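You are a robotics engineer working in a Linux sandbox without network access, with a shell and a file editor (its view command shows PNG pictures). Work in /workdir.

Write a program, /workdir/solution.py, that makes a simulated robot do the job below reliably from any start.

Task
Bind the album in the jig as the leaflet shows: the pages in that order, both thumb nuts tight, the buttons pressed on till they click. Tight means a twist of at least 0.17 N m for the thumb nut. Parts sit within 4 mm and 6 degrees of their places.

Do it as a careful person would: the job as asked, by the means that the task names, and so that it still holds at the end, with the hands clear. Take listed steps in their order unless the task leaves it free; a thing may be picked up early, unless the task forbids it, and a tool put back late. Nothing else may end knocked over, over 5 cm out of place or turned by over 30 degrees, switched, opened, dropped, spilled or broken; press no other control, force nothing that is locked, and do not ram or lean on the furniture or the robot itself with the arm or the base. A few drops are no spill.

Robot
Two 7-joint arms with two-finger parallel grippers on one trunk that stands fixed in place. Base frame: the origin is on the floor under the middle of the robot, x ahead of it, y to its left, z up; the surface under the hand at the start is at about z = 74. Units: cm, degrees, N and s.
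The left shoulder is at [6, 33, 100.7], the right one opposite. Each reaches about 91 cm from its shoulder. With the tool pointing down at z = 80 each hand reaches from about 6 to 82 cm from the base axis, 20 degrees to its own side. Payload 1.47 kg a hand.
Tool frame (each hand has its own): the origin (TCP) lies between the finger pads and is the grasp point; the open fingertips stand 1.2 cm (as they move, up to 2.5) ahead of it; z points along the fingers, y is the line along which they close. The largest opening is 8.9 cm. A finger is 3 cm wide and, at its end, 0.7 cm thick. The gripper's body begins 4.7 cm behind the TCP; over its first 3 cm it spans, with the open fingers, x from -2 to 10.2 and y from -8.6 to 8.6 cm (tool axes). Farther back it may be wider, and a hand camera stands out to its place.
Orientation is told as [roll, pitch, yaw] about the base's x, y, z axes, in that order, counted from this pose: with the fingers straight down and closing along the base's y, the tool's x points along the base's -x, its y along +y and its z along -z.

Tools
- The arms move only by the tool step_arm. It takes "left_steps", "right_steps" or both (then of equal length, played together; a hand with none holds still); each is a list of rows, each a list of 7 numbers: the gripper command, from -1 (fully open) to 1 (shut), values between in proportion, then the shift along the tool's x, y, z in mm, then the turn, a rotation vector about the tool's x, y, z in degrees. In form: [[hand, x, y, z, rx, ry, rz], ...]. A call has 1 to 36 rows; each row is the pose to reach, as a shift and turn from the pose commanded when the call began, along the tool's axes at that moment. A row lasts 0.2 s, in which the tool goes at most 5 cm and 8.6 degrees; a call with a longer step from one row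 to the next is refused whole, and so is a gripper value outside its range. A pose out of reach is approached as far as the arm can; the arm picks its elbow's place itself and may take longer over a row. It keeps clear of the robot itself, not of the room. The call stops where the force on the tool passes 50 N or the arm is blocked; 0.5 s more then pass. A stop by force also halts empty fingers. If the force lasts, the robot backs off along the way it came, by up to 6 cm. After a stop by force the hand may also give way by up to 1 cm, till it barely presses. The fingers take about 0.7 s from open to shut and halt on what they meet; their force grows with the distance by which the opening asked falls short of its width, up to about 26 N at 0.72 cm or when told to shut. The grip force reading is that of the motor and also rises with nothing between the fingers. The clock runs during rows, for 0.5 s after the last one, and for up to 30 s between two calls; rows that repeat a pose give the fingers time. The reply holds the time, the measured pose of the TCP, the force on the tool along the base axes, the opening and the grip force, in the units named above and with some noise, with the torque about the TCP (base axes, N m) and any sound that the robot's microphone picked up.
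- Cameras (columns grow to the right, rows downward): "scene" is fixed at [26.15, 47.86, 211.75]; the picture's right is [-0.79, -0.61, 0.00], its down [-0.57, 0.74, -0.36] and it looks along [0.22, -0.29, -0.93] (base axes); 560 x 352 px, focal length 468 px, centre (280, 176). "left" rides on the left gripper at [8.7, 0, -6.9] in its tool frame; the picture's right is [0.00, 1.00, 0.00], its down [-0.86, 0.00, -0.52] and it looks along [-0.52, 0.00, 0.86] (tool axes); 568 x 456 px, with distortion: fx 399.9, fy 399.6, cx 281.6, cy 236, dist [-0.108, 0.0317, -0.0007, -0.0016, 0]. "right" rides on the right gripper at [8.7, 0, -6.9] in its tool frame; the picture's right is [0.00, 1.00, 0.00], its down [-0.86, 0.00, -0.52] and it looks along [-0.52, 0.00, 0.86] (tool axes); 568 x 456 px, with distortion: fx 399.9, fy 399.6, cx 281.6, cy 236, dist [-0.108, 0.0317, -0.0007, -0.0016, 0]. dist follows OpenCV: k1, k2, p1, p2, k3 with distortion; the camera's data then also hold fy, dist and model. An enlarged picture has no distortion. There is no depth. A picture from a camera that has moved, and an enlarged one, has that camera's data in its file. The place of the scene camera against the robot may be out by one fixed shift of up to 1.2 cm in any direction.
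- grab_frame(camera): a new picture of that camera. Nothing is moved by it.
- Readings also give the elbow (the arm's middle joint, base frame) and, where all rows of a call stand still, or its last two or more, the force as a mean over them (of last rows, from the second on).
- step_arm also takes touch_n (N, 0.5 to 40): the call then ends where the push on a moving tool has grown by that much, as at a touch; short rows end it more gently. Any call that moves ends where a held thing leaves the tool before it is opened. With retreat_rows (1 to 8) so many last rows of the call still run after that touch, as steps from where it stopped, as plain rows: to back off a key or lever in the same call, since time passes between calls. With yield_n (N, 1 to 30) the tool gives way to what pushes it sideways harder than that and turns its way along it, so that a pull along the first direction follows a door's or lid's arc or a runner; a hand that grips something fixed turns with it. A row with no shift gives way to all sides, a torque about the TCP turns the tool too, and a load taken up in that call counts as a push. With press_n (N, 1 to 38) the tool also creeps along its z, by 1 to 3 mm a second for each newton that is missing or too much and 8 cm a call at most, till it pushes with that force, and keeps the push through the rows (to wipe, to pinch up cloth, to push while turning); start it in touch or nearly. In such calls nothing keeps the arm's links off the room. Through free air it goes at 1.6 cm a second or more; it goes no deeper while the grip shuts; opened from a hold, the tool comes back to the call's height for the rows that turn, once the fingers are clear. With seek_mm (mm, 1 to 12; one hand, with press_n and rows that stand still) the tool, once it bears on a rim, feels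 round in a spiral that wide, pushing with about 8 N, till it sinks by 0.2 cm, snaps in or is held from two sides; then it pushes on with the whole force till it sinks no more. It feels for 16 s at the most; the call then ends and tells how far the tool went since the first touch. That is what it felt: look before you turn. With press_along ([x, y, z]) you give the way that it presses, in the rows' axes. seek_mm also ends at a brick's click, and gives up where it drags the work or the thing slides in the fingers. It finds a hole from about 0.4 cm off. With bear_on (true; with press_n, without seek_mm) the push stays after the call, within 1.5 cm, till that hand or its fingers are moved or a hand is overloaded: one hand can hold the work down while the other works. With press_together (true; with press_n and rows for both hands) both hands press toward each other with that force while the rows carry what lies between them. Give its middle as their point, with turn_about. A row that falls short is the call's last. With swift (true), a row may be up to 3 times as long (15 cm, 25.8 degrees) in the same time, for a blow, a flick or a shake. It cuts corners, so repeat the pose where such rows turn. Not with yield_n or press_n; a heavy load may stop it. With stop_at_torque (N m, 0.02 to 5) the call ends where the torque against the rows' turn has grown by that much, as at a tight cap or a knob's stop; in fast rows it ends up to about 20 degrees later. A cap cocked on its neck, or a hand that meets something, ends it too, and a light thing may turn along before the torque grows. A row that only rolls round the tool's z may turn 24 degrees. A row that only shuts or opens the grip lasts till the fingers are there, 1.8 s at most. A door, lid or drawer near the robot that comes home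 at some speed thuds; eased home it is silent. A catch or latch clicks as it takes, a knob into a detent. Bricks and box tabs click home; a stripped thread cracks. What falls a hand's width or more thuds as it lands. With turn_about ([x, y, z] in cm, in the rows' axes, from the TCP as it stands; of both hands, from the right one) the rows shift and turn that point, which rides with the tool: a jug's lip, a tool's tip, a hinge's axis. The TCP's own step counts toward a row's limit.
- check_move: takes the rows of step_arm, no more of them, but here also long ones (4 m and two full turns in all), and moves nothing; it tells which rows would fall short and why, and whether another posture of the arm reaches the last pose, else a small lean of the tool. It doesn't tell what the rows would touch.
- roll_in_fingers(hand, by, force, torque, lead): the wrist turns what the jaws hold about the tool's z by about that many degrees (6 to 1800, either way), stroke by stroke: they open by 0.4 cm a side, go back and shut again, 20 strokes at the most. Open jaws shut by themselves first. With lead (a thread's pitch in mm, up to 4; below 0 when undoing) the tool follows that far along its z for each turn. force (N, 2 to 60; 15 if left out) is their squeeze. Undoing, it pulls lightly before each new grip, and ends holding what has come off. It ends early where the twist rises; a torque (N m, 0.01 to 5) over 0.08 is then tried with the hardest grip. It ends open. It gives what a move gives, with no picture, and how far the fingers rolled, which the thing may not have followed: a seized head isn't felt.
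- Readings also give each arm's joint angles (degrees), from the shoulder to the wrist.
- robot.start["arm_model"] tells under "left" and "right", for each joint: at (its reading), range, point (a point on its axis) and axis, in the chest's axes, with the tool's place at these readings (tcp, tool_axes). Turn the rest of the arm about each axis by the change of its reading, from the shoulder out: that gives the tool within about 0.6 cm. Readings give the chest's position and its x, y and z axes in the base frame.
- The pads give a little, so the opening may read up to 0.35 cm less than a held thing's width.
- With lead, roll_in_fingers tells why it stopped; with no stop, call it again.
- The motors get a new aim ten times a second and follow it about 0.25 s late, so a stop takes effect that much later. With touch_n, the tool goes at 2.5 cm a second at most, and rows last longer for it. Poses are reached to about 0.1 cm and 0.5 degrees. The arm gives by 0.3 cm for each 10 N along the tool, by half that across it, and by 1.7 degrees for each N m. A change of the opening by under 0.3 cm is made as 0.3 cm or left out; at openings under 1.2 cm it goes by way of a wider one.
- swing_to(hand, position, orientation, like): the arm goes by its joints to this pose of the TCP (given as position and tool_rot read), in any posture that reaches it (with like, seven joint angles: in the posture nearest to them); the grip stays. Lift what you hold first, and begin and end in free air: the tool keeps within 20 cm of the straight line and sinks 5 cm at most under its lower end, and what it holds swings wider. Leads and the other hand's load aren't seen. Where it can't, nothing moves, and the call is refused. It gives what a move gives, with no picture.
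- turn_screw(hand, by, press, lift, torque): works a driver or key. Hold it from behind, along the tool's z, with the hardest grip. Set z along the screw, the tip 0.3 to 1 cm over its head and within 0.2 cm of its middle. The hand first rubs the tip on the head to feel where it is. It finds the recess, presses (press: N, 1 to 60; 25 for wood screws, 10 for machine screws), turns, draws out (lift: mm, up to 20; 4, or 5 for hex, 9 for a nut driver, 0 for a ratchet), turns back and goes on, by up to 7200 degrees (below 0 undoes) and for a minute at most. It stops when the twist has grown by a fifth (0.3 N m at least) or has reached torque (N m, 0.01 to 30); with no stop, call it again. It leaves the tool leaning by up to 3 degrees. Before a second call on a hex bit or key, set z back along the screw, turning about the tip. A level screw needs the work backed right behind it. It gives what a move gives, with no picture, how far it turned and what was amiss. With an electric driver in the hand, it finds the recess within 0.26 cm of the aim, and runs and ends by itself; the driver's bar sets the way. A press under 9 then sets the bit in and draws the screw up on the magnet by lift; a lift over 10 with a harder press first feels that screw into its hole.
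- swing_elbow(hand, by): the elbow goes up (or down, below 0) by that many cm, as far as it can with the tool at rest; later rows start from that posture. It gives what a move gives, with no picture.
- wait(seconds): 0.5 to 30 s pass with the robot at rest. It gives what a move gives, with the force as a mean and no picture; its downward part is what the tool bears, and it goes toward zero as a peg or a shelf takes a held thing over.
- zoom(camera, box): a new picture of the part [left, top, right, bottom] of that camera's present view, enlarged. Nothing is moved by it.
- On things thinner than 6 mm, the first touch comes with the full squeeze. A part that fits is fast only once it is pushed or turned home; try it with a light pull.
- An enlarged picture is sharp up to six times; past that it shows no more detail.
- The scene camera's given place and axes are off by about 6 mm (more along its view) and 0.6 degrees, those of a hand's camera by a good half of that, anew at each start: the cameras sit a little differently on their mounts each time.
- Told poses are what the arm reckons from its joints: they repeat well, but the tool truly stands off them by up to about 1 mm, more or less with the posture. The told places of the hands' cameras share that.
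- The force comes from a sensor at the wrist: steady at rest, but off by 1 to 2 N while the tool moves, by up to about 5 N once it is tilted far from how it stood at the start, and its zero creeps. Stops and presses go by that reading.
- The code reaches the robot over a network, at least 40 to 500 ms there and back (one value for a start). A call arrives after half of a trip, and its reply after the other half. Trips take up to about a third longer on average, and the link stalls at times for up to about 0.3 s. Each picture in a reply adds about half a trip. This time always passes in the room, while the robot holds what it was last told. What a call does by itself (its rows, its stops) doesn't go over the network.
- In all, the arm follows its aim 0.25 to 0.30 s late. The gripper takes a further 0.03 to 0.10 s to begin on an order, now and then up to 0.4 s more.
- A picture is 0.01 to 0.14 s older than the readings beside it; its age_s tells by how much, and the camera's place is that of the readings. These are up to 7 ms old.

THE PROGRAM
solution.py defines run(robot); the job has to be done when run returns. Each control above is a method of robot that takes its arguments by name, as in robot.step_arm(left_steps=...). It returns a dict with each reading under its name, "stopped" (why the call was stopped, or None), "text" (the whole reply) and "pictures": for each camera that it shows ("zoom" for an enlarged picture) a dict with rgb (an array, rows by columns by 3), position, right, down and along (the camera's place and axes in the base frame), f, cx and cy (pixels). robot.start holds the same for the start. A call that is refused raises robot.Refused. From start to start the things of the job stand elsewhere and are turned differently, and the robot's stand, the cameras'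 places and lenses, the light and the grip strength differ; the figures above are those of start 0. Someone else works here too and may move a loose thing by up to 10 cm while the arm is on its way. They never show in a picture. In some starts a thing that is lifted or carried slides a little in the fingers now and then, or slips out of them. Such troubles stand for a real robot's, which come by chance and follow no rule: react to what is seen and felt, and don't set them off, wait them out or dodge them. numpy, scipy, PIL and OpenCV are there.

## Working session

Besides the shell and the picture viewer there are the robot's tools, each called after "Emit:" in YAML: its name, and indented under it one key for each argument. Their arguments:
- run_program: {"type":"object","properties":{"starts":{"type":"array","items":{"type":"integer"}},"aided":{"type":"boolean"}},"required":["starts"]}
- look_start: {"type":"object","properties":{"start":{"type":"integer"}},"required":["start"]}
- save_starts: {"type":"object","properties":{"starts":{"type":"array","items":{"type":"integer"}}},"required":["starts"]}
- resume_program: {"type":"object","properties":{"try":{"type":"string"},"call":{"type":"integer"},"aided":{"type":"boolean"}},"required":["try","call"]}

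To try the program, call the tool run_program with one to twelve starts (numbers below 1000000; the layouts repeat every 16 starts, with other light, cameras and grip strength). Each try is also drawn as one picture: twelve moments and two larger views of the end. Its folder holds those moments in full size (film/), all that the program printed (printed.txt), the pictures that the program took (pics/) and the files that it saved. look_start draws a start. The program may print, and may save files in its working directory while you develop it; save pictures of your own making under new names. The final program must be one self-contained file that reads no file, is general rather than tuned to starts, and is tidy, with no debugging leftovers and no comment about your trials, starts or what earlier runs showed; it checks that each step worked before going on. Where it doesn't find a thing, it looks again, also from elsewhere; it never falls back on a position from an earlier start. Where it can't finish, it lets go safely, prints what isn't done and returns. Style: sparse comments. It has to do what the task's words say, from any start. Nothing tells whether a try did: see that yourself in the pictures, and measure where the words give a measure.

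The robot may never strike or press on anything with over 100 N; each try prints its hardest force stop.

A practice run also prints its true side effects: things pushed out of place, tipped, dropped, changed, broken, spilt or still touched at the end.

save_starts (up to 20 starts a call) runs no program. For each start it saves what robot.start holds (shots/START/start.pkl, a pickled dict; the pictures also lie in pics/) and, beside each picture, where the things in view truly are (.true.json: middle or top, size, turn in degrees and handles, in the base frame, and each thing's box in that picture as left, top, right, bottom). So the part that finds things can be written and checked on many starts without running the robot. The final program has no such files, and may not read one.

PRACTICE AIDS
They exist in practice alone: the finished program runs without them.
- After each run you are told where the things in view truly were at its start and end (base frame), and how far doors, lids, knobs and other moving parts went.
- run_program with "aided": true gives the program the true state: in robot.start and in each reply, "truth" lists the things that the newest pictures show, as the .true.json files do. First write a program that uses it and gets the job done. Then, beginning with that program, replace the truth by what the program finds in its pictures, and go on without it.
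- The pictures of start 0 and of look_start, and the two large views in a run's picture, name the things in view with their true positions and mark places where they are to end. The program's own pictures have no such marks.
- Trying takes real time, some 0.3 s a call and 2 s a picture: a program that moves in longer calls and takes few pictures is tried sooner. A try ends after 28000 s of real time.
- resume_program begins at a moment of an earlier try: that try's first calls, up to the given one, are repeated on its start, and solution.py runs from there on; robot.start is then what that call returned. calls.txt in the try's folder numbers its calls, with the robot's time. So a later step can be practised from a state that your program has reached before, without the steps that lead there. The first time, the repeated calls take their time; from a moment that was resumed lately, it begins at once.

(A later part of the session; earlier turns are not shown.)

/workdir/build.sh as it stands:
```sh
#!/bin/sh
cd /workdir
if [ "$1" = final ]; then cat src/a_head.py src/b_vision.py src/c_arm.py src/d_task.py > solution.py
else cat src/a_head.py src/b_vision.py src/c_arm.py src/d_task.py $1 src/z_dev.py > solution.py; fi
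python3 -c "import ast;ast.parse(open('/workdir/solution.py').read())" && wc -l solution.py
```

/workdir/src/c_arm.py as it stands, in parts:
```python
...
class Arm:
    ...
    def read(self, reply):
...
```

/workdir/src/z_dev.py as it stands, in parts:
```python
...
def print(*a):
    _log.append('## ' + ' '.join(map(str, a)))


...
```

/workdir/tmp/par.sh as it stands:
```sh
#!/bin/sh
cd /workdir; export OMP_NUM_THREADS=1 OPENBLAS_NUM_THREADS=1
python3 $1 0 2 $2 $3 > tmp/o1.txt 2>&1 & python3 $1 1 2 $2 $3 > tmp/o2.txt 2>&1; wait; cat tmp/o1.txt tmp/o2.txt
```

```bash
cd /workdir && for s in 160 171; do grep -m1 '## STATE' runs/036_start$s/log.txt | python3 -c "
import sys
l=sys.stdin.read(); st=eval(l[l.index('{'):]); print({k:len(v) for k,v in st['places'].items()})"; done; time tmp/par.sh tmp/t40.py
```

```text
{'jig': 0, 'spacer strip': 5, 'thumb nut': 2, 'brown back cover': 1, 'yellow page': 1, 'teal page': 0, 'red page': 1, 'blue page': 1, 'purple front cover': 1, 'orange button': 1, 'green button': 1, 'pink button': 1}
{'jig': 0, 'spacer strip': 5, 'thumb nut': 2, 'brown back cover': 1, 'yellow page': 1, 'teal page': 0, 'red page': 1, 'blue page': 1, 'purple front cover': 1, 'orange button': 1, 'green button': 1, 'pink button': 1}
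BAD start49 66 over thumb 180 -> ('Nut', [0.1, -0.1, 0.1], 0, 0) {'Nu': [0.94], 'Up': [0.95], 'On': []} 10s
BAD start51 88 over thumb 180 -> ('Nut', [0.2, -0.0, 0.0], 0, 0) {'Nu': [0.94], 'Up': [0.95], 'On': []} 9s
BAD start61 79 over thumb 90 -> ('OnEdge', [-2.6, 15.4, 0.6], 0, 0) {'Nu': [], 'Up': [], 'On': []} 12s
BAD start67 93 appr green 90 -> [] {'Bu': [], 'Up': [], 'On': []} 5s
BAD start72 94 appr orang 90 -> ('OnEdge', [2.0, 3.0, 6.1], 0, 62) {'Bu': [0.65], 'Up': [], 'On': [0.71]} 4s
BAD start79 109 appr green 180 -> ('Upturned', [0.0, 0.4, 0.6], 0, 0) {'Bu': [0.78], 'Up': [0.94], 'On': []} 3s
BAD start71 66 appr thumb 153 -> [] {'Nu': [], 'Up': [], 'On': []} 7s
BAD start71 105 appr green 156 -> ('Upturned', [0.3, -0.5, -0.6], 37, -4) {'Bu': [], 'Up': [0.6], 'On': []} 4s
BAD start74 73 appr thumb 135 -> [] {'Nu': [], 'Up': [], 'On': []} 6s
BAD start74 87 appr thumb 135 -> [] {'Nu': [], 'Up': [], 'On': []} 6s
BAD start74 150 appr thumb 42 -> [] {'Nu': [0.65], 'Up': [0.56], 'On': []} 5s
BAD start49 63 over thumb 180 -> ('Nut', [0.1, -0.1, -0.5], 0, 0) {'Nu': [0.93], 'Up': [0.94], 'On': []} 10s
BAD start58 73 over thumb 180 -> ('Nut', [0.1, -0.1, 0.1], 0, 0) {'Nu': [1.0], 'Up': [0.96], 'On': []} 9s
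BAD start61 80 over thumb 90 -> ('Nut', [0.3, -14.6, 0.4], 0, 0) {'Nu': [], 'Up': [], 'On': []} 12s
BAD start64 78 appr thumb 143 -> [] {'Nu': [], 'Up': [], 'On': []} 5s
BAD start67 91 appr green 90 -> [] {'Bu': [], 'Up': [], 'On': []} 4s
BAD start67 96 appr green 90 -> [] {'Bu': [], 'Up': [], 'On': []} 5s
BAD start72 93 appr orang 90 -> ('OnEdge', [2.0, 3.7, 6.1], 3, 55) {'Bu': [0.59], 'Up': [], 'On': [0.63]} 5s
BAD start71 67 appr thumb 153 -> [] {'Nu': [], 'Up': [], 'On': []} 6s
BAD start71 103 appr green 156 -> ('Upturned', [0.2, -0.4, -0.5], 24, -4) {'Bu': [], 'Up': [0.56], 'On': []} 5s
BAD start71 122 appr green 156 -> [] {'Bu': [], 'Up': [], 'On': []} 5s
BAD start74 75 appr thumb 135 -> [] {'Nu': [], 'Up': [], 'On': []} 6s
BAD start74 148 appr thumb 42 -> [] {'Nu': [0.64], 'Up': [], 'On': []} 5s
real	4m3.380s
user	7m29.723s
sys	0m11.593s
```

```bash
cd /workdir && cat tmp/o1.txt tmp/o2.txt | awk '{print $2,$3,$7,$8,$9}' > tmp/new40.txt && sed -e "s#exec(open('tmp/t31.py').read().split(\"if __name__\")\[0\])#exec(open('tmp/t31.py').read().split(\"if __name__\")[0].replace('src/d_task','src_old8/d_task'))#" tmp/t40.py > tmp/t40old.py && head -2 tmp/t40old.py && tmp/par.sh tmp/t40old.py | awk '{print $2,$3,$7,$8,$9}' > tmp/old40.txt; diff tmp/old40.txt tmp/new40.txt && echo "same list"; ./build.sh final && awk 'length>120' solution.py | wc -l && grep -n "open(\|truth\|pickle\|print(" solution.py; diff tmp/final_035.py solution.py
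```

```text
import sys
exec(open('tmp/t31.py').read().split("if __name__")[0].replace('src/d_task','src_old8/d_task'))
same list
1467 solution.py
0
1432:                print('The %s slipped out of the fingers and is taken anew.' % part.name)
1466:        print('Stopped: %s. Not fitted: %s.' % (reason, ', '.join(part.name for part, _ in steps[len(binder.fitted):])))
171,173c171,173
<     def __init__(self, name, hue, thickness, block=(1.8, 2.1, 3.3), holes=True):
<         super().__init__(name, hue)
<         self.thickness, self.block, self.holes = thickness, block, holes
---
>     def __init__(self, name, hues, thickness, block=(1.8, 2.1, 3.3), holes=True):
>         super().__init__(name, np.mean(hues))
>         self.spread, self.thickness, self.block, self.holes = np.ptp(hues) / 2, thickness, block, holes
192,193c192,193
<         nearest = min(SHEETS, key=lambda sheet: abs(wrap(sheet.hue - hue)))
<         return nearest is self and saturation > 0.3 and not spine[1] * spine[2] > 0.65 * saturation * value
---
>         wrong_end = spine[1] * spine[2] * np.cos(np.radians(spine[0] - hue)) > 0.65 * saturation * value
>         return abs(wrap(hue - self.hue)) < self.spread and saturation > 0.28 and not wrong_end
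208c208
<         return saturation < 0.45 and np.fmin(*holes) < 0.8 * value
---
>         return saturation < 0.5 and np.fmin(*holes) < 0.8 * value
356,358c356,359
< BACK = Sheet('brown back cover', 22, 0.4, holes=False)
< FRONT = Sheet('purple front cover', 285, 0.4, block=(-0.8, 1.9, 3.0))
< PAGES = [Sheet(colour + ' page', hue, 0.25) for colour, hue in dict(yellow=48, teal=178, red=357, blue=212).items()]
---
> BACK = Sheet('brown back cover', (13, 35), 0.4, holes=False)
> FRONT = Sheet('purple front cover', (240, 342), 0.4, block=(-0.8, 1.9, 3.0))
> PAGES = [Sheet(colour + ' page', hues, 0.25)
>          for colour, hues in dict(yellow=(35, 75), teal=(145, 195), red=(-18, 13), blue=(195, 240)).items()]
916c917,918
<             if np.all(np.abs(apply(inv(self.anchor), crown + lift)[:2]) < [7.0, 4.7]):
---
>             lifted, lying = np.abs(apply(inv(self.anchor), [crown + lift, crown])[:, :2])
>             if np.all(lifted < [7.0, 4.7]):
918c920
<             elif abs(height) < 1.4:
---
>             elif abs(height) < 1.4 and np.any(lying > [8.3, 6.0]):
1005c1007
<                 planes = [shift(z=z) @ T for z in (-0.6, -0.3, 0, 0.3, 0.6)]
---
>                 planes = [shift(z=z) @ T for z in np.linspace(-1.2, 1.2, 9)]
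1013c1015
<                 if np.abs(result.fun).max() < 2.5:
---
>                 if np.abs(result.fun[:-6]).max() < 2.5:
```

```bash
cd /workdir && cp solution.py tmp/final_037.py && cp -r src src_old9 && ls runs | sed 's/.*start//' | sed 's/_.*//' | sort -n | uniq | tail -30 | tr '\n' ' '
```

```text
113 114 115 116 117 118 119 120 121 122 123 133 134 136 138 139 140 141 142 143 144 145 146 160 162 165 166 170 171 174 
```

Emit:
run_program:
  starts: [165,162,179,180,182,183,184,185,186,187,188,192]

```text
start 165: the program ran to its end; ended at 1117 s after 438 calls; force stops 0; side effects: none; picture: runs/037_start165/film.png
truly, at the start (base frame, cm): binding jig middle [59.0, 3.5, 74.7], turned -90.0 degrees; brown back cover middle [61.0, 37.2, 77.8], turned -90.0 degrees; spacer strip middle [49.4, 22.8, 75.5], turned 0.0 degrees; yellow album page middle [48.2, -28.1, 75.1], turned -93.0 degrees; spacer strip middle [55.2, 22.8, 75.5], turned 0.0 degrees; teal album page middle [50.4, 37.2, 75.1], turned -90.0 degrees; spacer strip middle [61.0, 22.8, 75.5], turned 0.0 degrees; red album page middle [71.6, 37.2, 75.1], turned -90.0 degrees; spacer strip middle [66.8, 22.8, 75.5], turned 0.0 degrees; blue album page middle [69.4, -29.3, 75.1], turned -93.0 degrees; spacer strip middle [72.6, 22.8, 75.5], turned 0.0 degrees; purple front cover middle [58.8, -28.7, 75.1], turned -93.0 degrees; thumb nut middle [65.1, -10.4, 74.9], turned 148.0 degrees; thumb nut middle [55.9, -9.8, 74.9], turned -81.0 degrees; pink snap button middle [65.6, -14.8, 75.6], turned 87.0 degrees; green snap button middle [60.6, -14.5, 75.6], turned 87.0 degrees
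truly, at the end (base frame, cm): binding jig middle [59.0, 3.5, 74.7], turned -90.0 degrees; brown back cover middle [59.0, 3.5, 78.0], turned 91.0 degrees; spacer strip middle [58.9, -2.5, 79.3], turned -89.0 degrees; yellow album page middle [59.0, 3.5, 76.3], turned 91.0 degrees; teal album page middle [58.9, 3.5, 77.3], turned 91.0 degrees; red album page middle [59.0, 3.4, 78.2], turned 90.0 degrees; blue album page middle [59.0, 3.5, 79.2], turned 91.0 degrees; purple front cover middle [58.9, 3.5, 80.2], turned 90.0 degrees; thumb nut middle [62.0, -2.4, 80.7], turned -4.0 degrees; thumb nut middle [56.0, -2.5, 80.7], turned 113.0 degrees; pink snap button middle [55.9, 7.9, 80.5], turned 71.0 degrees; green snap button middle [58.9, 8.0, 80.5], turned 72.0 degrees; orange snap button middle [61.9, 8.0, 80.5], turned 71.0 degrees; yellow t-shirt middle [57.3, -49.0, 77.2], its own corners (two of the hem, then the upper outer ends) [[49.4, -49.5, 74.1], [56.6, -48.7, 74.1], [62.3, -58.9, 74.1], [51.8, -41.4, 74.1]], the middle of its top edge [65.7, -51.3, 74.5], 21% lying open; spacer tray middle [61.0, 31.0, 74.6], turned -90.0 degrees; album tray middle [59.0, -24.1, 74.6], turned -93.0 degrees
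The yellow page slipped out of the fingers and is taken anew.
The teal page slipped out of the fingers and is taken anew.

start 162: the program ran to its end; ended at 1122 s after 435 calls; force stops 0; side effects: none; picture: runs/037_start162/film.png
truly, at the start (base frame, cm): binding jig middle [57.2, -0.8, 74.7], turned -87.0 degrees; brown back cover middle [66.0, 32.2, 77.8], turned -90.0 degrees; spacer strip middle [54.4, 17.8, 75.5], turned 0.0 degrees; yellow album page middle [54.4, -34.1, 75.1], turned -92.0 degrees; spacer strip middle [60.2, 17.8, 75.5], turned 0.0 degrees; teal album page middle [55.4, 32.2, 75.1], turned -90.0 degrees; spacer strip middle [66.0, 17.8, 75.5], turned 0.0 degrees; red album page middle [76.6, 32.2, 75.1], turned -90.0 degrees; spacer strip middle [71.8, 17.8, 75.5], turned 0.0 degrees; blue album page middle [75.6, -34.8, 75.1], turned -92.0 degrees; spacer strip middle [77.6, 17.8, 75.5], turned 0.0 degrees; purple front cover middle [65.0, -34.4, 75.1], turned -92.0 degrees; thumb nut middle [54.2, -14.2, 74.6], turned -144.0 degrees; thumb nut middle [71.6, -13.8, 74.6], turned 178.0 degrees; pink snap button middle [71.5, -20.3, 75.6], turned 88.0 degrees; green snap button middle [66.5, -20.2, 75.6], turned 88.0 degrees
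truly, at the end (base frame, cm): binding jig middle [57.2, -0.8, 74.7], turned -87.0 degrees; brown back cover middle [57.3, -0.7, 78.0], turned -88.0 degrees; spacer strip middle [57.1, 5.2, 79.3], turned 93.0 degrees; yellow album page middle [57.3, -0.7, 76.4], turned -88.0 degrees; spacer strip middle [57.1, 5.2, 78.4], turned 92.0 degrees; teal album page middle [57.3, -0.7, 77.3], turned -88.0 degrees; spacer strip middle [57.1, 5.1, 77.4], turned 93.0 degrees; red album page middle [57.3, -0.8, 78.2], turned -87.0 degrees; spacer strip middle [57.0, 5.1, 75.5], turned 92.0 degrees; blue album page middle [57.3, -0.7, 79.2], turned -87.0 degrees; spacer strip middle [57.0, 5.1, 76.5], turned 92.0 degrees; purple front cover middle [57.3, -0.7, 80.2], turned -88.0 degrees; thumb nut middle [60.0, 5.3, 80.7], turned 130.0 degrees; thumb nut middle [54.0, 5.1, 80.7], turned 139.0 degrees; pink snap button middle [60.4, -5.1, 80.5], turned 75.0 degrees; green snap button middle [57.4, -5.2, 80.5], turned 74.0 degrees
The teal page slipped out of the fingers and is taken anew.
The spacer strip slipped out of the fingers and is taken anew.

start 179: the program ran to its end; ended at 1085 s after 458 calls; force stops 0; side effects: none; picture: runs/037_start179/film.png
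truly, at the start (base frame, cm): binding jig middle [65.1, 8.3, 74.7], turned 84.0 degrees; brown back cover middle [61.0, 42.2, 77.8], turned -90.0 degrees; spacer strip middle [49.4, 27.8, 75.5], turned 0.0 degrees; yellow album page middle [50.4, -22.8, 75.1], turned -90.0 degrees; spacer strip middle [55.2, 27.8, 75.5], turned 0.0 degrees; teal album page middle [50.4, 42.2, 75.1], turned -90.0 degrees; spacer strip middle [61.0, 27.8, 75.5], turned 0.0 degrees; red album page middle [71.6, 42.2, 75.1], turned -90.0 degrees; spacer strip middle [66.8, 27.8, 75.5], turned 0.0 degrees; blue album page middle [71.6, -22.8, 75.1], turned -90.0 degrees; spacer strip middle [72.6, 27.8, 75.5], turned 0.0 degrees; purple front cover middle [61.0, -22.8, 75.1], turned -90.0 degrees; thumb nut middle [52.2, -6.1, 75.2], turned -139.0 degrees; thumb nut middle [57.3, -8.9, 75.2], turned 28.0 degrees; pink snap button middle [67.0, -8.5, 75.6], turned 90.0 degrees; green snap button middle [62.0, -8.5, 75.6], turned 90.0 degrees
truly, at the end (base frame, cm): binding jig middle [65.1, 8.3, 74.7], turned 84.0 degrees; brown back cover middle [65.1, 8.3, 78.0], turned 84.0 degrees; yellow album page middle [65.1, 8.2, 76.3], turned 84.0 degrees; teal album page middle [65.2, 8.3, 77.3], turned 84.0 degrees; red album page middle [65.1, 8.3, 78.2], turned 84.0 degrees; blue album page middle [65.2, 8.3, 79.2], turned 84.0 degrees; purple front cover middle [65.2, 8.3, 80.2], turned 83.0 degrees; thumb nut middle [61.5, 2.7, 80.7], turned 169.0 degrees; thumb nut middle [67.5, 2.1, 80.7], turned -22.0 degrees; pink snap button middle [62.7, 13.1, 80.5], turned 98.0 degrees; green snap button middle [65.7, 12.8, 80.5], turned 113.0 degrees; orange snap button middle [68.6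, 12.4, 80.5], turned 98.0 degrees; yellow t-shirt middle [57.3, -44.0, 77.2], its own corners (two of the hem, then the upper outer ends) [[49.4, -44.5, 74.1], [56.6, -43.7, 74.1], [62.3, -53.9, 74.1], [51.8, -36.4, 74.1]], the middle of its top edge [65.7, -46.3, 74.5], 21% lying open; spacer tray middle [61.0, 36.0, 74.6], turned -90.0 degrees; album tray middle [61.0, -17.9, 74.6], turned -90.0 degrees; orange napkin middle [59.4, 65.0, 76.6], its own corners [[57.0, 71.9, 75.8], [44.6, 60.6, 74.0], [69.3, 60.0, 79.3], [68.2, 67.8, 74.0]], 29% lying open
The yellow page slipped out of the fingers and is taken anew.

start 180: the program ran to its end; ended at 1223 s after 425 calls; force stops 0; side effects: none; picture: runs/037_start180/film.png
truly, at the start (base frame, cm): binding jig middle [59.0, 8.5, 74.7], turned -90.0 degrees; brown back cover middle [61.0, 42.2, 77.8], turned -90.0 degrees; spacer strip middle [49.4, 27.8, 75.5], turned 0.0 degrees; yellow album page middle [50.4, -22.8, 75.1], turned -90.0 degrees; spacer strip middle [55.2, 27.8, 75.5], turned 0.0 degrees; teal album page middle [50.4, 42.2, 75.1], turned -90.0 degrees; spacer strip middle [61.0, 27.8, 75.5], turned 0.0 degrees; red album page middle [71.6, 42.2, 75.1], turned -90.0 degrees; spacer strip middle [66.8, 27.8, 75.5], turned 0.0 degrees; blue album page middle [71.6, -22.8, 75.1], turned -90.0 degrees; spacer strip middle [72.6, 27.8, 75.5], turned 0.0 degrees; purple front cover middle [61.0, -22.8, 75.1], turned -90.0 degrees; thumb nut middle [52.1, -9.4, 75.2], turned 135.0 degrees; thumb nut middle [57.6, -4.0, 74.9], turned -180.0 degrees; pink snap button middle [67.0, -8.5, 75.6], turned 90.0 degrees; green snap button middle [62.0, -8.5, 75.6], turned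 90.0 degrees
truly, at the end (base frame, cm): binding jig middle [59.0, 8.5, 74.7], turned -90.0 degrees; brown back cover middle [59.0, 8.5, 78.0], turned 89.0 degrees; yellow album page middle [59.0, 8.5, 76.3], turned 89.0 degrees; teal album page middle [59.1, 8.5, 77.3], turned 89.0 degrees; spacer strip middle [59.0, 2.6, 77.4], turned 89.0 degrees; red album page middle [59.0, 8.5, 78.2], turned 89.0 degrees; blue album page middle [59.0, 8.5, 79.2], turned 89.0 degrees; purple front cover middle [59.0, 8.5, 80.2], turned 89.0 degrees; thumb nut middle [61.9, 2.6, 80.7], turned 92.0 degrees; thumb nut middle [55.9, 2.6, 80.7], turned 2.0 degrees; pink snap button middle [56.1, 13.0, 80.5], turned 73.0 degrees; green snap button middle [59.1, 13.0, 80.5], turned 119.0 degrees; orange snap button middle [62.1, 12.9, 80.5], turned 115.0 degrees; yellow t-shirt middle [57.3, -44.0, 77.2], its own corners (two of the hem, then the upper outer ends) [[49.4, -44.5, 74.1], [56.6, -43.7, 74.1], [62.3, -53.9, 74.1], [51.8, -36.4, 74.1]], the middle of its top edge [65.7, -46.3, 74.5], 21% lying open; spacer tray middle [61.0, 36.0, 74.6], turned -90.0 degrees; album tray middle [61.0, -18.0, 74.6], turned -90.0 degrees
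The yellow page slipped out of the fingers and is taken anew.

start 182: the program ran to its end; ended at 1309 s after 453 calls; force stops 0; side effects: none; picture: runs/037_start182/film.png
truly, at the start (base frame, cm): binding jig middle [64.6, 9.0, 74.7], turned 167.0 degrees; brown back cover middle [61.0, 42.2, 77.8], turned -90.0 degrees; spacer strip middle [49.4, 27.8, 75.5], turned 0.0 degrees; yellow album page middle [50.4, -22.8, 75.1], turned -90.0 degrees; spacer strip middle [55.2, 27.8, 75.5], turned 0.0 degrees; teal album page middle [50.4, 42.2, 75.1], turned -90.0 degrees; spacer strip middle [61.0, 27.8, 75.5], turned 0.0 degrees; red album page middle [71.6, 42.2, 75.1], turned -90.0 degrees; spacer strip middle [66.8, 27.8, 75.5], turned 0.0 degrees; blue album page middle [71.6, -22.8, 75.1], turned -90.0 degrees; spacer strip middle [72.6, 27.8, 75.5], turned 0.0 degrees; purple front cover middle [61.0, -22.8, 75.1], turned -90.0 degrees; thumb nut middle [55.1, -12.8, 75.2], turned 167.0 degrees; thumb nut middle [50.1, -4.0, 74.9], turned -155.0 degrees; pink snap button middle [67.0, -8.5, 75.6], turned 90.0 degrees; green snap button middle [62.0, -8.5, 75.6], turned 90.0 degrees
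truly, at the end (base frame, cm): binding jig middle [64.6, 9.0, 74.7], turned 167.0 degrees; brown back cover middle [64.5, 9.1, 78.0], turned -13.0 degrees; yellow album page middle [64.6, 9.2, 76.3], turned -13.0 degrees; red album page middle [64.5, 9.1, 78.2], turned -13.0 degrees; blue album page middle [64.6, 9.1, 79.2], turned -13.0 degrees; purple front cover middle [64.5, 9.2, 80.2], turned -13.0 degrees; thumb nut middle [58.1, 7.5, 80.7], turned 139.0 degrees; thumb nut middle [59.4, 13.3, 80.7], turned -118.0 degrees; pink snap button middle [69.6, 11.0, 80.5], turned 0.0 degrees; green snap button middle [68.9, 8.1, 80.5], turned 17.0 degrees; orange snap button middle [68.2, 5.2, 80.5], turned 1.0 degrees; yellow t-shirt middle [57.3, -44.0, 77.2], its own corners (two of the hem, then the upper outer ends) [[49.4, -44.5, 74.1], [56.6, -43.7, 74.1], [62.3, -53.9, 74.1], [51.8, -36.4, 74.1]], the middle of its top edge [65.7, -46.3, 74.5], 21% lying open; spacer tray middle [61.0, 36.0, 74.6], turned -90.0 degrees; album tray middle [61.0, -18.0, 74.6], turned -90.0 degrees; orange napkin middle [59.4, 65.0, 76.6], its own corners [[57.0, 71.9, 75.8], [44.6, 60.6, 74.0], [69.3, 60.0, 79.3], [68.2, 67.8, 74.0]], 29% lying open

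start 183: the program ran to its end; ended at 1381 s after 529 calls; force stops 0; side effects: none; picture: runs/037_start183/film.png
truly, at the start (base frame, cm): binding jig middle [59.0, 8.5, 74.7], turned -90.0 degrees; brown back cover middle [60.6, 42.1, 77.8], turned -90.0 degrees; spacer strip middle [49.1, 27.6, 75.5], turned 0.0 degrees; yellow album page middle [50.4, -22.8, 75.1], turned -90.0 degrees; spacer strip middle [54.9, 27.7, 75.5], turned 0.0 degrees; teal album page middle [50.0, 42.0, 75.1], turned -90.0 degrees; spacer strip middle [60.7, 27.7, 75.5], turned 0.0 degrees; red album page middle [71.2, 42.2, 75.1], turned -90.0 degrees; spacer strip middle [66.5, 27.7, 75.5], turned 0.0 degrees; blue album page middle [71.6, -22.8, 75.1], turned -90.0 degrees; spacer strip middle [72.3, 27.8, 75.5], turned 0.0 degrees; purple front cover middle [61.0, -22.8, 75.1], turned -90.0 degrees; thumb nut middle [49.5, -8.5, 75.2], turned 90.0 degrees; thumb nut middle [55.5, -8.5, 75.2], turned 90.0 degrees; pink snap button middle [67.0, -8.5, 75.6], turned 90.0 degrees; green snap button middle [62.0, -8.5, 75.6], turned 90.0 degrees
truly, at the end (base frame, cm): binding jig middle [58.9, 8.5, 74.7], turned -89.0 degrees; brown back cover middle [58.8, 8.5, 78.0], turned 91.0 degrees; spacer strip middle [58.9, 2.6, 79.3], turned 93.0 degrees; yellow album page middle [58.8, 8.5, 76.3], turned 91.0 degrees; spacer strip middle [59.0, 2.6, 78.4], turned 92.0 degrees; teal album page middle [58.7, 8.4, 77.3], turned 91.0 degrees; spacer strip middle [59.0, 2.6, 77.4], turned 91.0 degrees; red album page middle [58.8, 8.5, 78.2], turned 91.0 degrees; spacer strip middle [58.9, 2.6, 75.5], turned 91.0 degrees; blue album page middle [58.6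, 8.5, 79.2], turned 92.0 degrees; spacer strip middle [58.9, 2.6, 76.5], turned 91.0 degrees; purple front cover middle [58.5, 8.5, 80.2], turned 93.0 degrees; thumb nut middle [55.9, 2.6, 80.7], turned 28.0 degrees; thumb nut middle [61.9, 2.6, 80.7], turned 28.0 degrees; pink snap button middle [67.0, -8.5, 75.6], turned 90.0 degrees; green snap button middle [62.0, -8.5, 75.6], turned 90.0 degrees
The orange button slipped out of the fingers and is taken anew.
The orange button slipped out of the fingers and is taken anew.
Stopped: the orange button could not be fitted. Not fitted: orange button, green button, pink button.

start 184: the program ran to its end; ended at 1224 s after 429 calls; force stops 0; side effects: none; picture: runs/037_start184/film.png
truly, at the start (base frame, cm): binding jig middle [52.3, 7.1, 74.7], turned 150.0 degrees; brown back cover middle [61.0, 42.2, 77.8], turned -90.0 degrees; spacer strip middle [49.4, 27.8, 75.5], turned 0.0 degrees; yellow album page middle [50.4, -22.8, 75.1], turned -90.0 degrees; spacer strip middle [55.2, 27.8, 75.5], turned 0.0 degrees; teal album page middle [50.4, 42.2, 75.1], turned -90.0 degrees; spacer strip middle [61.0, 27.8, 75.5], turned 0.0 degrees; red album page middle [71.6, 42.2, 75.1], turned -90.0 degrees; spacer strip middle [66.8, 27.8, 75.5], turned 0.0 degrees; blue album page middle [71.6, -22.8, 75.1], turned -90.0 degrees; spacer strip middle [72.6, 27.8, 75.5], turned 0.0 degrees; purple front cover middle [61.0, -22.8, 75.1], turned -90.0 degrees; thumb nut middle [49.5, -8.5, 75.2], turned 90.0 degrees; thumb nut middle [53.8, -9.5, 75.2], turned 84.0 degrees; pink snap button middle [67.0, -8.5, 75.6], turned 90.0 degrees; green snap button middle [62.0, -8.5, 75.6],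 turned 90.0 degrees
truly, at the end (base frame, cm): binding jig middle [52.3, 7.1, 74.7], turned 150.0 degrees; brown back cover middle [52.2, 7.1, 78.0], turned -30.0 degrees; spacer strip middle [47.1, 10.1, 79.3], turned 149.0 degrees; yellow album page middle [52.3, 7.1, 76.3], turned -31.0 degrees; spacer strip middle [47.2, 10.1, 78.4], turned 149.0 degrees; teal album page middle [52.2, 7.2, 77.3], turned -31.0 degrees; spacer strip middle [47.1, 10.1, 77.4], turned 149.0 degrees; red album page middle [52.3, 7.1, 78.2], turned -31.0 degrees; spacer strip middle [47.1, 10.1, 75.5], turned 149.0 degrees; blue album page middle [52.2, 7.1, 79.2], turned -30.0 degrees; spacer strip middle [47.2, 10.1, 76.5], turned 149.0 degrees; purple front cover middle [52.3, 7.1, 80.2], turned -31.0 degrees; thumb nut middle [48.7, 12.7, 80.7], turned 54.0 degrees; thumb nut middle [45.6, 7.5, 80.7], turned 47.0 degrees; yellow t-shirt middle [57.3, -44.0, 77.2], its own corners (two of the hem, then the upper outer ends) [[49.4, -44.5, 74.1], [56.6, -43.7, 74.1], [62.3, -53.9, 74.1], [51.8, -36.4, 74.1]], the middle of its top edge [65.7, -46.3, 74.5], 21% lying open; spacer tray middle [61.0, 36.0, 74.6], turned -90.0 degrees
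The brown back cover slipped out of the fingers and is taken anew.

start 185: the program ran to its end; ended at 1332 s after 464 calls; force stops 0; side effects: none; picture: runs/037_start185/film.png
truly, at the start (base frame, cm): binding jig middle [62.9, 6.3, 74.7], turned 6.0 degrees; brown back cover middle [61.0, 42.2, 77.8], turned -90.0 degrees; spacer strip middle [49.4, 27.8, 75.5], turned 0.0 degrees; yellow album page middle [48.2, -23.6, 75.1], turned -94.0 degrees; spacer strip middle [55.2, 27.8, 75.5], turned 0.0 degrees; teal album page middle [50.4, 42.2, 75.1], turned -90.0 degrees; spacer strip middle [61.0, 27.8, 75.5], turned 0.0 degrees; red album page middle [71.6, 42.2, 75.1], turned -90.0 degrees; spacer strip middle [66.8, 27.8, 75.5], turned 0.0 degrees; blue album page middle [69.4, -24.9, 75.1], turned -94.0 degrees; spacer strip middle [72.6, 27.8, 75.5], turned 0.0 degrees; purple front cover middle [58.8, -24.2, 75.1], turned -94.0 degrees; thumb nut middle [48.2, -9.2, 75.2], turned 86.0 degrees; thumb nut middle [52.1, -13.1, 75.2], turned -112.0 degrees; pink snap button middle [65.7, -10.4, 75.6], turned 86.0 degrees; green snap button middle [60.7, -10.0, 75.6], turned 86.0 degrees
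truly, at the end (base frame, cm): binding jig middle [62.9, 6.3, 74.7], turned 6.0 degrees; brown back cover middle [62.8, 6.3, 78.0], turned 5.0 degrees; yellow album page middle [62.8, 6.3, 76.3], turned 5.0 degrees; teal album page middle [62.9, 6.4, 77.3], turned 5.0 degrees; red album page middle [62.8, 6.3, 78.2], turned 5.0 degrees; blue album page middle [62.9, 6.3, 79.2], turned 5.0 degrees; purple front cover middle [62.9, 6.4, 80.2], turned 5.0 degrees; thumb nut middle [56.7, 8.7, 80.7], turned 35.0 degrees; thumb nut middle [57.2, 2.8, 80.7], turned -170.0 degrees; pink snap button middle [67.1, 9.7, 80.5], turned 16.0 degrees; green snap button middle [67.4, 6.7, 80.5], turned 46.0 degrees; orange snap button middle [67.6, 3.8, 80.5], turned 16.0 degrees; yellow t-shirt middle [57.3, -44.0, 77.2], its own corners (two of the hem, then the upper outer ends) [[49.4, -44.5, 74.1], [56.6, -43.7, 74.1], [62.3, -53.9, 74.1], [51.8, -36.4, 74.1]], the middle of its top edge [65.7, -46.3, 74.5], 21% lying open; spacer tray middle [61.0, 36.0, 74.6], turned -90.0 degrees; album tray middle [59.1, -19.5, 74.6], turned -94.0 degrees; orange napkin middle [59.4, 65.0, 76.6], its own corners [[57.0, 71.9, 75.8], [44.6, 60.6, 74.0], [69.3, 60.0, 79.3], [68.2, 67.8, 74.0]], 29% lying open
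The yellow page slipped out of the fingers and is taken anew.
The yellow page slipped out of the fingers and is taken anew.
The blue page slipped out of the fingers and is taken anew.
The purple front cover slipped out of the fingers and is taken anew.

start 186: the program ran to its end; ended at 903 s after 380 calls; force stops 0; side effects: album nut2 on the floor; picture: runs/037_start186/film.png
truly, at the start (base frame, cm): binding jig middle [52.9, 3.3, 74.7], turned 89.0 degrees; brown back cover middle [61.0, 37.2, 77.8], turned -90.0 degrees; spacer strip middle [49.4, 22.8, 75.5], turned 0.0 degrees; yellow album page middle [50.4, -27.8, 75.1], turned -90.0 degrees; spacer strip middle [55.2, 22.8, 75.5], turned 0.0 degrees; teal album page middle [50.4, 37.2, 75.1], turned -90.0 degrees; spacer strip middle [61.0, 22.8, 75.5], turned 0.0 degrees; red album page middle [71.6, 37.2, 75.1], turned -90.0 degrees; spacer strip middle [66.8, 22.8, 75.5], turned 0.0 degrees; blue album page middle [71.6, -27.8, 75.1], turned -90.0 degrees; spacer strip middle [72.6, 22.8, 75.5], turned 0.0 degrees; purple front cover middle [61.0, -27.8, 75.1], turned -90.0 degrees; thumb nut middle [48.2, -17.7, 75.2], turned -11.0 degrees; thumb nut middle [48.0, -9.1, 74.9], turned -111.0 degrees; pink snap button middle [67.0, -13.5, 75.6], turned 90.0 degrees; green snap button middle [62.0, -13.5, 75.6], turned 90.0 degrees
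truly, at the end (base frame, cm): binding jig middle [52.9, 3.3, 74.7], turned 89.0 degrees; brown back cover middle [52.9, 3.4, 78.0], turned 89.0 degrees; yellow album page middle [52.9, 3.3, 76.4], turned 89.0 degrees; spacer strip middle [52.7, -2.6, 78.4], turned 89.0 degrees; teal album page middle [52.9, 3.3, 77.3], turned 89.0 degrees; red album page middle [52.8, 3.4, 78.2], turned 89.0 degrees; blue album page middle [52.8, 3.4, 79.2], turned 89.0 degrees; spacer strip middle [52.8, -2.5, 75.5], turned 89.0 degrees; purple front cover middle [52.8, 3.4, 80.2], turned 88.0 degrees; thumb nut middle [55.7, -2.6, 80.7], turned -55.0 degrees; pink snap button middle [67.0, -13.5, 75.6], turned 90.0 degrees; green snap button middle [62.0, -13.6, 75.6], turned 90.0 degrees; orange snap button middle [72.0, -13.5, 75.6], turned 90.0 degrees; yellow t-shirt middle [57.3, -49.0, 77.2], its own corners (two of the hem, then the upper outer ends) [[49.4, -49.5, 74.1], [56.6, -48.7, 74.1], [62.3, -58.9, 74.1], [51.8, -41.4, 74.1]], the middle of its top edge [65.7, -51.3, 74.5], 21% lying open; spacer tray middle [61.0, 31.0, 74.6], turned -90.0 degrees; album tray middle [61.0, -23.1, 74.6], turned -90.0 degrees
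The thumb nut slipped out of the fingers and is taken anew.
Stopped: the thumb nut was not found. Not fitted: thumb nut, orange button, green button, pink button.

start 187: the program ran to its end; ended at 1072 s after 468 calls; force stops 0; side effects: none; picture: runs/037_start187/film.png
truly, at the start (base frame, cm): binding jig middle [51.9, 7.7, 74.7], turned -18.0 degrees; brown back cover middle [61.0, 42.2, 77.8], turned -90.0 degrees; spacer strip middle [49.4, 27.8, 75.5], turned 0.0 degrees; yellow album page middle [50.4, -22.8, 75.1], turned -90.0 degrees; spacer strip middle [55.2, 27.8, 75.5], turned 0.0 degrees; teal album page middle [50.4, 42.2, 75.1], turned -90.0 degrees; spacer strip middle [61.0, 27.8, 75.5], turned 0.0 degrees; red album page middle [71.6, 42.2, 75.1], turned -90.0 degrees; spacer strip middle [66.8, 27.8, 75.5], turned 0.0 degrees; blue album page middle [71.6, -22.8, 75.1], turned -90.0 degrees; spacer strip middle [72.6, 27.8, 75.5], turned 0.0 degrees; purple front cover middle [61.0, -22.8, 75.1], turned -90.0 degrees; thumb nut middle [58.2, -10.2, 75.2], turned 69.0 degrees; thumb nut middle [55.2, -4.0, 74.9], turned 12.0 degrees; pink snap button middle [67.0, -8.5, 75.6], turned 90.0 degrees; green snap button middle [62.0, -8.5, 75.6], turned 90.0 degrees
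truly, at the end (base frame, cm): binding jig middle [51.9, 7.7, 74.7], turned -18.0 degrees; brown back cover middle [52.0, 7.7, 78.0], turned -18.0 degrees; yellow album page middle [52.0, 7.7, 76.3], turned -18.0 degrees; teal album page middle [52.0, 7.7, 77.2], turned -18.0 degrees; red album page middle [52.0, 7.6, 78.2], turned -18.0 degrees; blue album page middle [52.0, 7.7, 79.1], turned -18.0 degrees; purple front cover middle [52.0, 7.7, 80.1], turned -18.0 degrees; thumb nut middle [52.6, -3.5, 74.6], turned 71.0 degrees; thumb nut middle [55.3, -3.8, 74.8], turned 13.0 degrees; pink snap button middle [67.2, -8.5, 75.6], turned 90.0 degrees; green snap button middle [62.2, -8.5, 75.6], turned 90.0 degrees; orange snap button middle [72.2, -8.5, 75.6], turned 90.0 degrees; yellow t-shirt middle [57.3, -44.0, 77.2], its own corners (two of the hem, then the upper outer ends) [[49.4, -44.5, 74.1], [56.6, -43.7, 74.1], [62.3, -53.9, 74.1], [51.8, -36.4, 74.1]], the middle of its top edge [65.7, -46.3, 74.5], 21% lying open; spacer tray middle [61.0, 36.0, 74.6], turned -90.0 degrees; album tray middle [61.2, -18.0, 74.6], turned -90.0 degrees; orange napkin middle [59.4, 65.0, 76.6], its own corners [[57.0, 71.9, 75.8], [44.6, 60.6, 74.0], [69.3, 60.0, 79.3], [68.2, 67.8, 74.0]], 29% lying open
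The brown back cover slipped out of the fingers and is taken anew.
The yellow page slipped out of the fingers and is taken anew.
The thumb nut slipped out of the fingers and is taken anew.
Stopped: the thumb nut could not be fitted. Not fitted: thumb nut, thumb nut, orange button, green button, pink button.

start 188: the program ran to its end; ended at 1185 s after 493 calls; force stops 0; side effects: none; picture: runs/037_start188/film.png
truly, at the start (base frame, cm): binding jig middle [66.0, 9.5, 74.7], turned -1.0 degrees; brown back cover middle [61.0, 42.2, 77.8], turned -90.0 degrees; spacer strip middle [49.4, 27.8, 75.5], turned 0.0 degrees; yellow album page middle [50.4, -22.8, 75.1], turned -90.0 degrees; spacer strip middle [55.2, 27.8, 75.5], turned 0.0 degrees; teal album page middle [50.4, 42.2, 75.1], turned -90.0 degrees; spacer strip middle [61.0, 27.8, 75.5], turned 0.0 degrees; red album page middle [71.6, 42.2, 75.1], turned -90.0 degrees; spacer strip middle [66.8, 27.8, 75.5], turned 0.0 degrees; blue album page middle [71.6, -22.8, 75.1], turned -90.0 degrees; spacer strip middle [72.6, 27.8, 75.5], turned 0.0 degrees; purple front cover middle [61.0, -22.8, 75.1], turned -90.0 degrees; thumb nut middle [59.3, -12.7, 75.2], turned 30.0 degrees; thumb nut middle [56.7, -4.0, 74.9], turned 172.0 degrees; pink snap button middle [67.0, -8.5, 75.6], turned 90.0 degrees; green snap button middle [62.0, -8.5, 75.6], turned 90.0 degrees
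truly, at the end (base frame, cm): binding jig middle [66.0, 9.5, 74.7], turned -1.0 degrees; brown back cover middle [65.9, 9.6, 78.0], turned -1.0 degrees; yellow album page middle [65.9, 9.6, 76.3], turned -1.0 degrees; teal album page middle [65.9, 9.5, 77.3], turned -1.0 degrees; red album page middle [65.9, 9.5, 78.2], turned -1.0 degrees; blue album page middle [65.9, 9.6, 79.2], turned -1.0 degrees; purple front cover middle [65.9, 9.6, 80.2], turned -1.0 degrees; thumb nut middle [60.0, 6.7, 80.7], turned -19.0 degrees; thumb nut middle [60.1, 12.7, 80.7], turned -9.0 degrees; pink snap button middle [70.5, 12.6, 80.5], turned 13.0 degrees; green snap button middle [70.4, 9.6, 80.5], turned 28.0 degrees; orange snap button middle [70.4, 6.6, 80.5], turned 14.0 degrees; yellow t-shirt middle [57.3, -44.0, 77.2], its own corners (two of the hem, then the upper outer ends) [[49.4, -44.5, 74.1], [56.6, -43.7, 74.1], [62.3, -53.9, 74.1], [51.8, -36.4, 74.1]], the middle of its top edge [65.7, -46.3, 74.5], 21% lying open; spacer tray middle [61.0, 36.0, 74.6], turned -90.0 degrees; album tray middle [61.0, -18.0, 74.6], turned -90.0 degrees; orange napkin middle [59.4, 65.0, 76.6], its own corners [[57.0, 71.9, 75.8], [44.6, 60.6, 74.0], [69.3, 60.0, 79.3], [68.2, 67.8, 74.0]], 29% lying open

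start 192: the program ran to its end; ended at 1216 s after 450 calls; force stops 0; side effects: none; picture: runs/037_start192/film.png
truly, at the start (base frame, cm): binding jig middle [63.3, 12.7, 74.7], turned -4.0 degrees; brown back cover middle [66.0, 47.2, 77.8], turned -90.0 degrees; spacer strip middle [54.4, 32.8, 75.5], turned 0.0 degrees; yellow album page middle [55.4, -17.8, 75.1], turned -90.0 degrees; spacer strip middle [60.2, 32.8, 75.5], turned 0.0 degrees; teal album page middle [55.4, 47.2, 75.1], turned -90.0 degrees; spacer strip middle [66.0, 32.8, 75.5], turned 0.0 degrees; red album page middle [76.6, 47.2, 75.1], turned -90.0 degrees; spacer strip middle [71.8, 32.8, 75.5], turned 0.0 degrees; blue album page middle [76.6, -17.8, 75.1], turned -90.0 degrees; spacer strip middle [77.6, 32.8, 75.5], turned 0.0 degrees; purple front cover middle [66.0, -17.8, 75.1], turned -90.0 degrees; thumb nut middle [55.3, -6.9, 75.2], turned -176.0 degrees; thumb nut middle [73.5, -7.2, 75.2], turned 88.0 degrees; pink snap button middle [72.0, -3.5, 75.6], turned 90.0 degrees; green snap button middle [67.0, -3.5, 75.6], turned 90.0 degrees
truly, at the end (base frame, cm): binding jig middle [63.3, 12.7, 74.7], turned -4.0 degrees; brown back cover middle [63.2, 12.8, 78.0], turned -4.0 degrees; yellow album page middle [63.2, 12.8, 76.3], turned -4.0 degrees; teal album page middle [63.3, 12.8, 77.3], turned -4.0 degrees; red album page middle [63.2, 12.8, 78.2], turned -4.0 degrees; blue album page middle [63.3, 12.8, 79.2], turned -5.0 degrees; purple front cover middle [63.2, 12.8, 80.2], turned -5.0 degrees; thumb nut middle [57.6, 16.2, 80.7], turned 143.0 degrees; thumb nut middle [57.1, 10.3, 80.7], turned -10.0 degrees; pink snap button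 middle [68.0, 15.4, 80.5], turned -4.0 degrees; green snap button middle [67.7, 12.4, 80.5], turned 25.0 degrees; orange snap button middle [67.5, 9.4, 80.5], turned -3.0 degrees; yellow t-shirt middle [62.3, -39.0, 77.2], its own corners (two of the hem, then the upper outer ends) [[54.4, -39.5, 74.1], [61.6, -38.7, 74.1], [67.3, -48.9, 74.1], [56.8, -31.4, 74.1]], the middle of its top edge [70.7, -41.3, 74.5], 21% lying open; spacer tray middle [66.0, 41.0, 74.6], turned -90.0 degrees; album tray middle [66.0, -13.0, 74.6], turned -90.0 degrees; orange napkin middle [64.4, 70.0, 76.6], its own corners [[62.0, 76.9, 75.8], [49.6, 65.6, 74.0], [74.3, 65.0, 79.3], [73.2, 72.8, 74.0]], 29% lying open
The teal page slipped out of the fingers and is taken anew.
```

```bash
cd /workdir && cp solution.py tmp/final_037.py; for s in 183 186 187; do ls runs/037_start$s; ls runs/037_start$s/pics | wc -l; done; tail -120 runs/037_start187/calls.txt | cut -c1-200 | head -130
```

```text
calls.txt
film
film.png
pics
printed.txt
solution.py
222
calls.txt
film
film.png
pics
printed.txt
solution.py
182
calls.txt
film
film.png
pics
printed.txt
solution.py
246
349 701.1 s step_arm
350 704.2 s step_arm
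351 704.4 s grab_frame
352 717.7 s step_arm
353 717.8 s grab_frame
354 724.5 s step_arm
355 724.7 s grab_frame
356 731.7 s step_arm
357 731.8 s grab_frame
358 738.7 s step_arm
359 738.8 s grab_frame
360 746.0 s step_arm
361 747.0 s step_arm
362 749.4 s step_arm
363 749.5 s grab_frame
364 765.1 s step_arm
365 765.2 s grab_frame
366 768.8 s step_arm
367 769.0 s grab_frame
368 775.7 s step_arm
369 775.8 s grab_frame
370 782.4 s step_arm
371 782.5 s grab_frame
372 789.2 s step_arm
373 789.3 s grab_frame
374 796.4 s step_arm
375 797.5 s step_arm
376 800.3 s step_arm
377 800.4 s grab_frame
378 811.3 s swing_elbow
379 813.3 s swing_to
380 814.8 s step_arm
381 814.9 s grab_frame
382 821.5 s step_arm
383 821.7 s grab_frame
384 829.9 s step_arm
385 831.0 s step_arm
386 834.5 s step_arm
387 834.6 s grab_frame
388 848.8 s step_arm
389 848.9 s grab_frame
390 855.6 s step_arm
391 855.7 s grab_frame
392 862.3 s step_arm
393 863.4 s step_arm
394 865.7 s step_arm
395 865.8 s grab_frame
396 878.3 s swing_to
397 880.4 s step_arm
398 882.2 s swing_to
399 883.7 s step_arm
400 883.8 s grab_frame
401 890.8 s step_arm
402 891.0 s grab_frame
403 897.6 s step_arm
404 899.7 s step_arm
405 900.8 s step_arm
406 902.2 s step_arm
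407 903.2 s swing_elbow
408 905.1 s swing_to
409 906.4 s step_arm
410 909.0 s swing_to
411 911.0 s step_arm
412 911.1 s grab_frame
413 922.7 s swing_to
414 924.0 s step_arm
415 924.2 s grab_frame
416 930.7 s step_arm
417 930.9 s grab_frame
418 937.0 s step_arm
419 938.0 s step_arm
420 941.7 s step_arm
421 941.8 s grab_frame
422 952.8 s swing_elbow
423 955.7 s swing_to
424 957.0 s step_arm
425 959.4 s swing_to
426 961.8 s step_arm
427 962.0 s grab_frame
428 969.1 s step_arm
429 969.2 s grab_frame
430 976.1 s step_arm
431 977.1 s step_arm
432 978.6 s step_arm
433 979.6 s swing_elbow
434 981.9 s swing_to
435 983.1 s step_arm
436 985.0 s swing_to
437 986.2 s step_arm
438 986.4 s grab_frame
439 998.1 s swing_to
440 999.4 s step_arm
441 1001.8 s swing_to
442 1004.5 s step_arm
443 1004.6 s grab_frame
444 1011.3 s step_arm
445 1011.4 s grab_frame
446 1018.6 s step_arm
447 1019.6 s step_arm
448 1021.1 s step_arm
449 1022.3 s swing_elbow
450 1024.9 s swing_to
451 1026.9 s step_arm
452 1028.9 s swing_to
453 1030.1 s step_arm
454 1030.3 s grab_frame
455 1043.0 s swing_to
456 1045.0 s step_arm
457 1047.5 s swing_to
458 1050.0 s step_arm
459 1050.1 s grab_frame
460 1056.7 s step_arm
461 1057.6 s step_arm
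462 1057.8 s grab_frame
463 1065.6 s step_arm
464 1066.7 s step_arm
465 1068.2 s step_arm
466 1069.1 s swing_elbow
467 1071.0 s swing_to
468 1072.2 s step_arm
```

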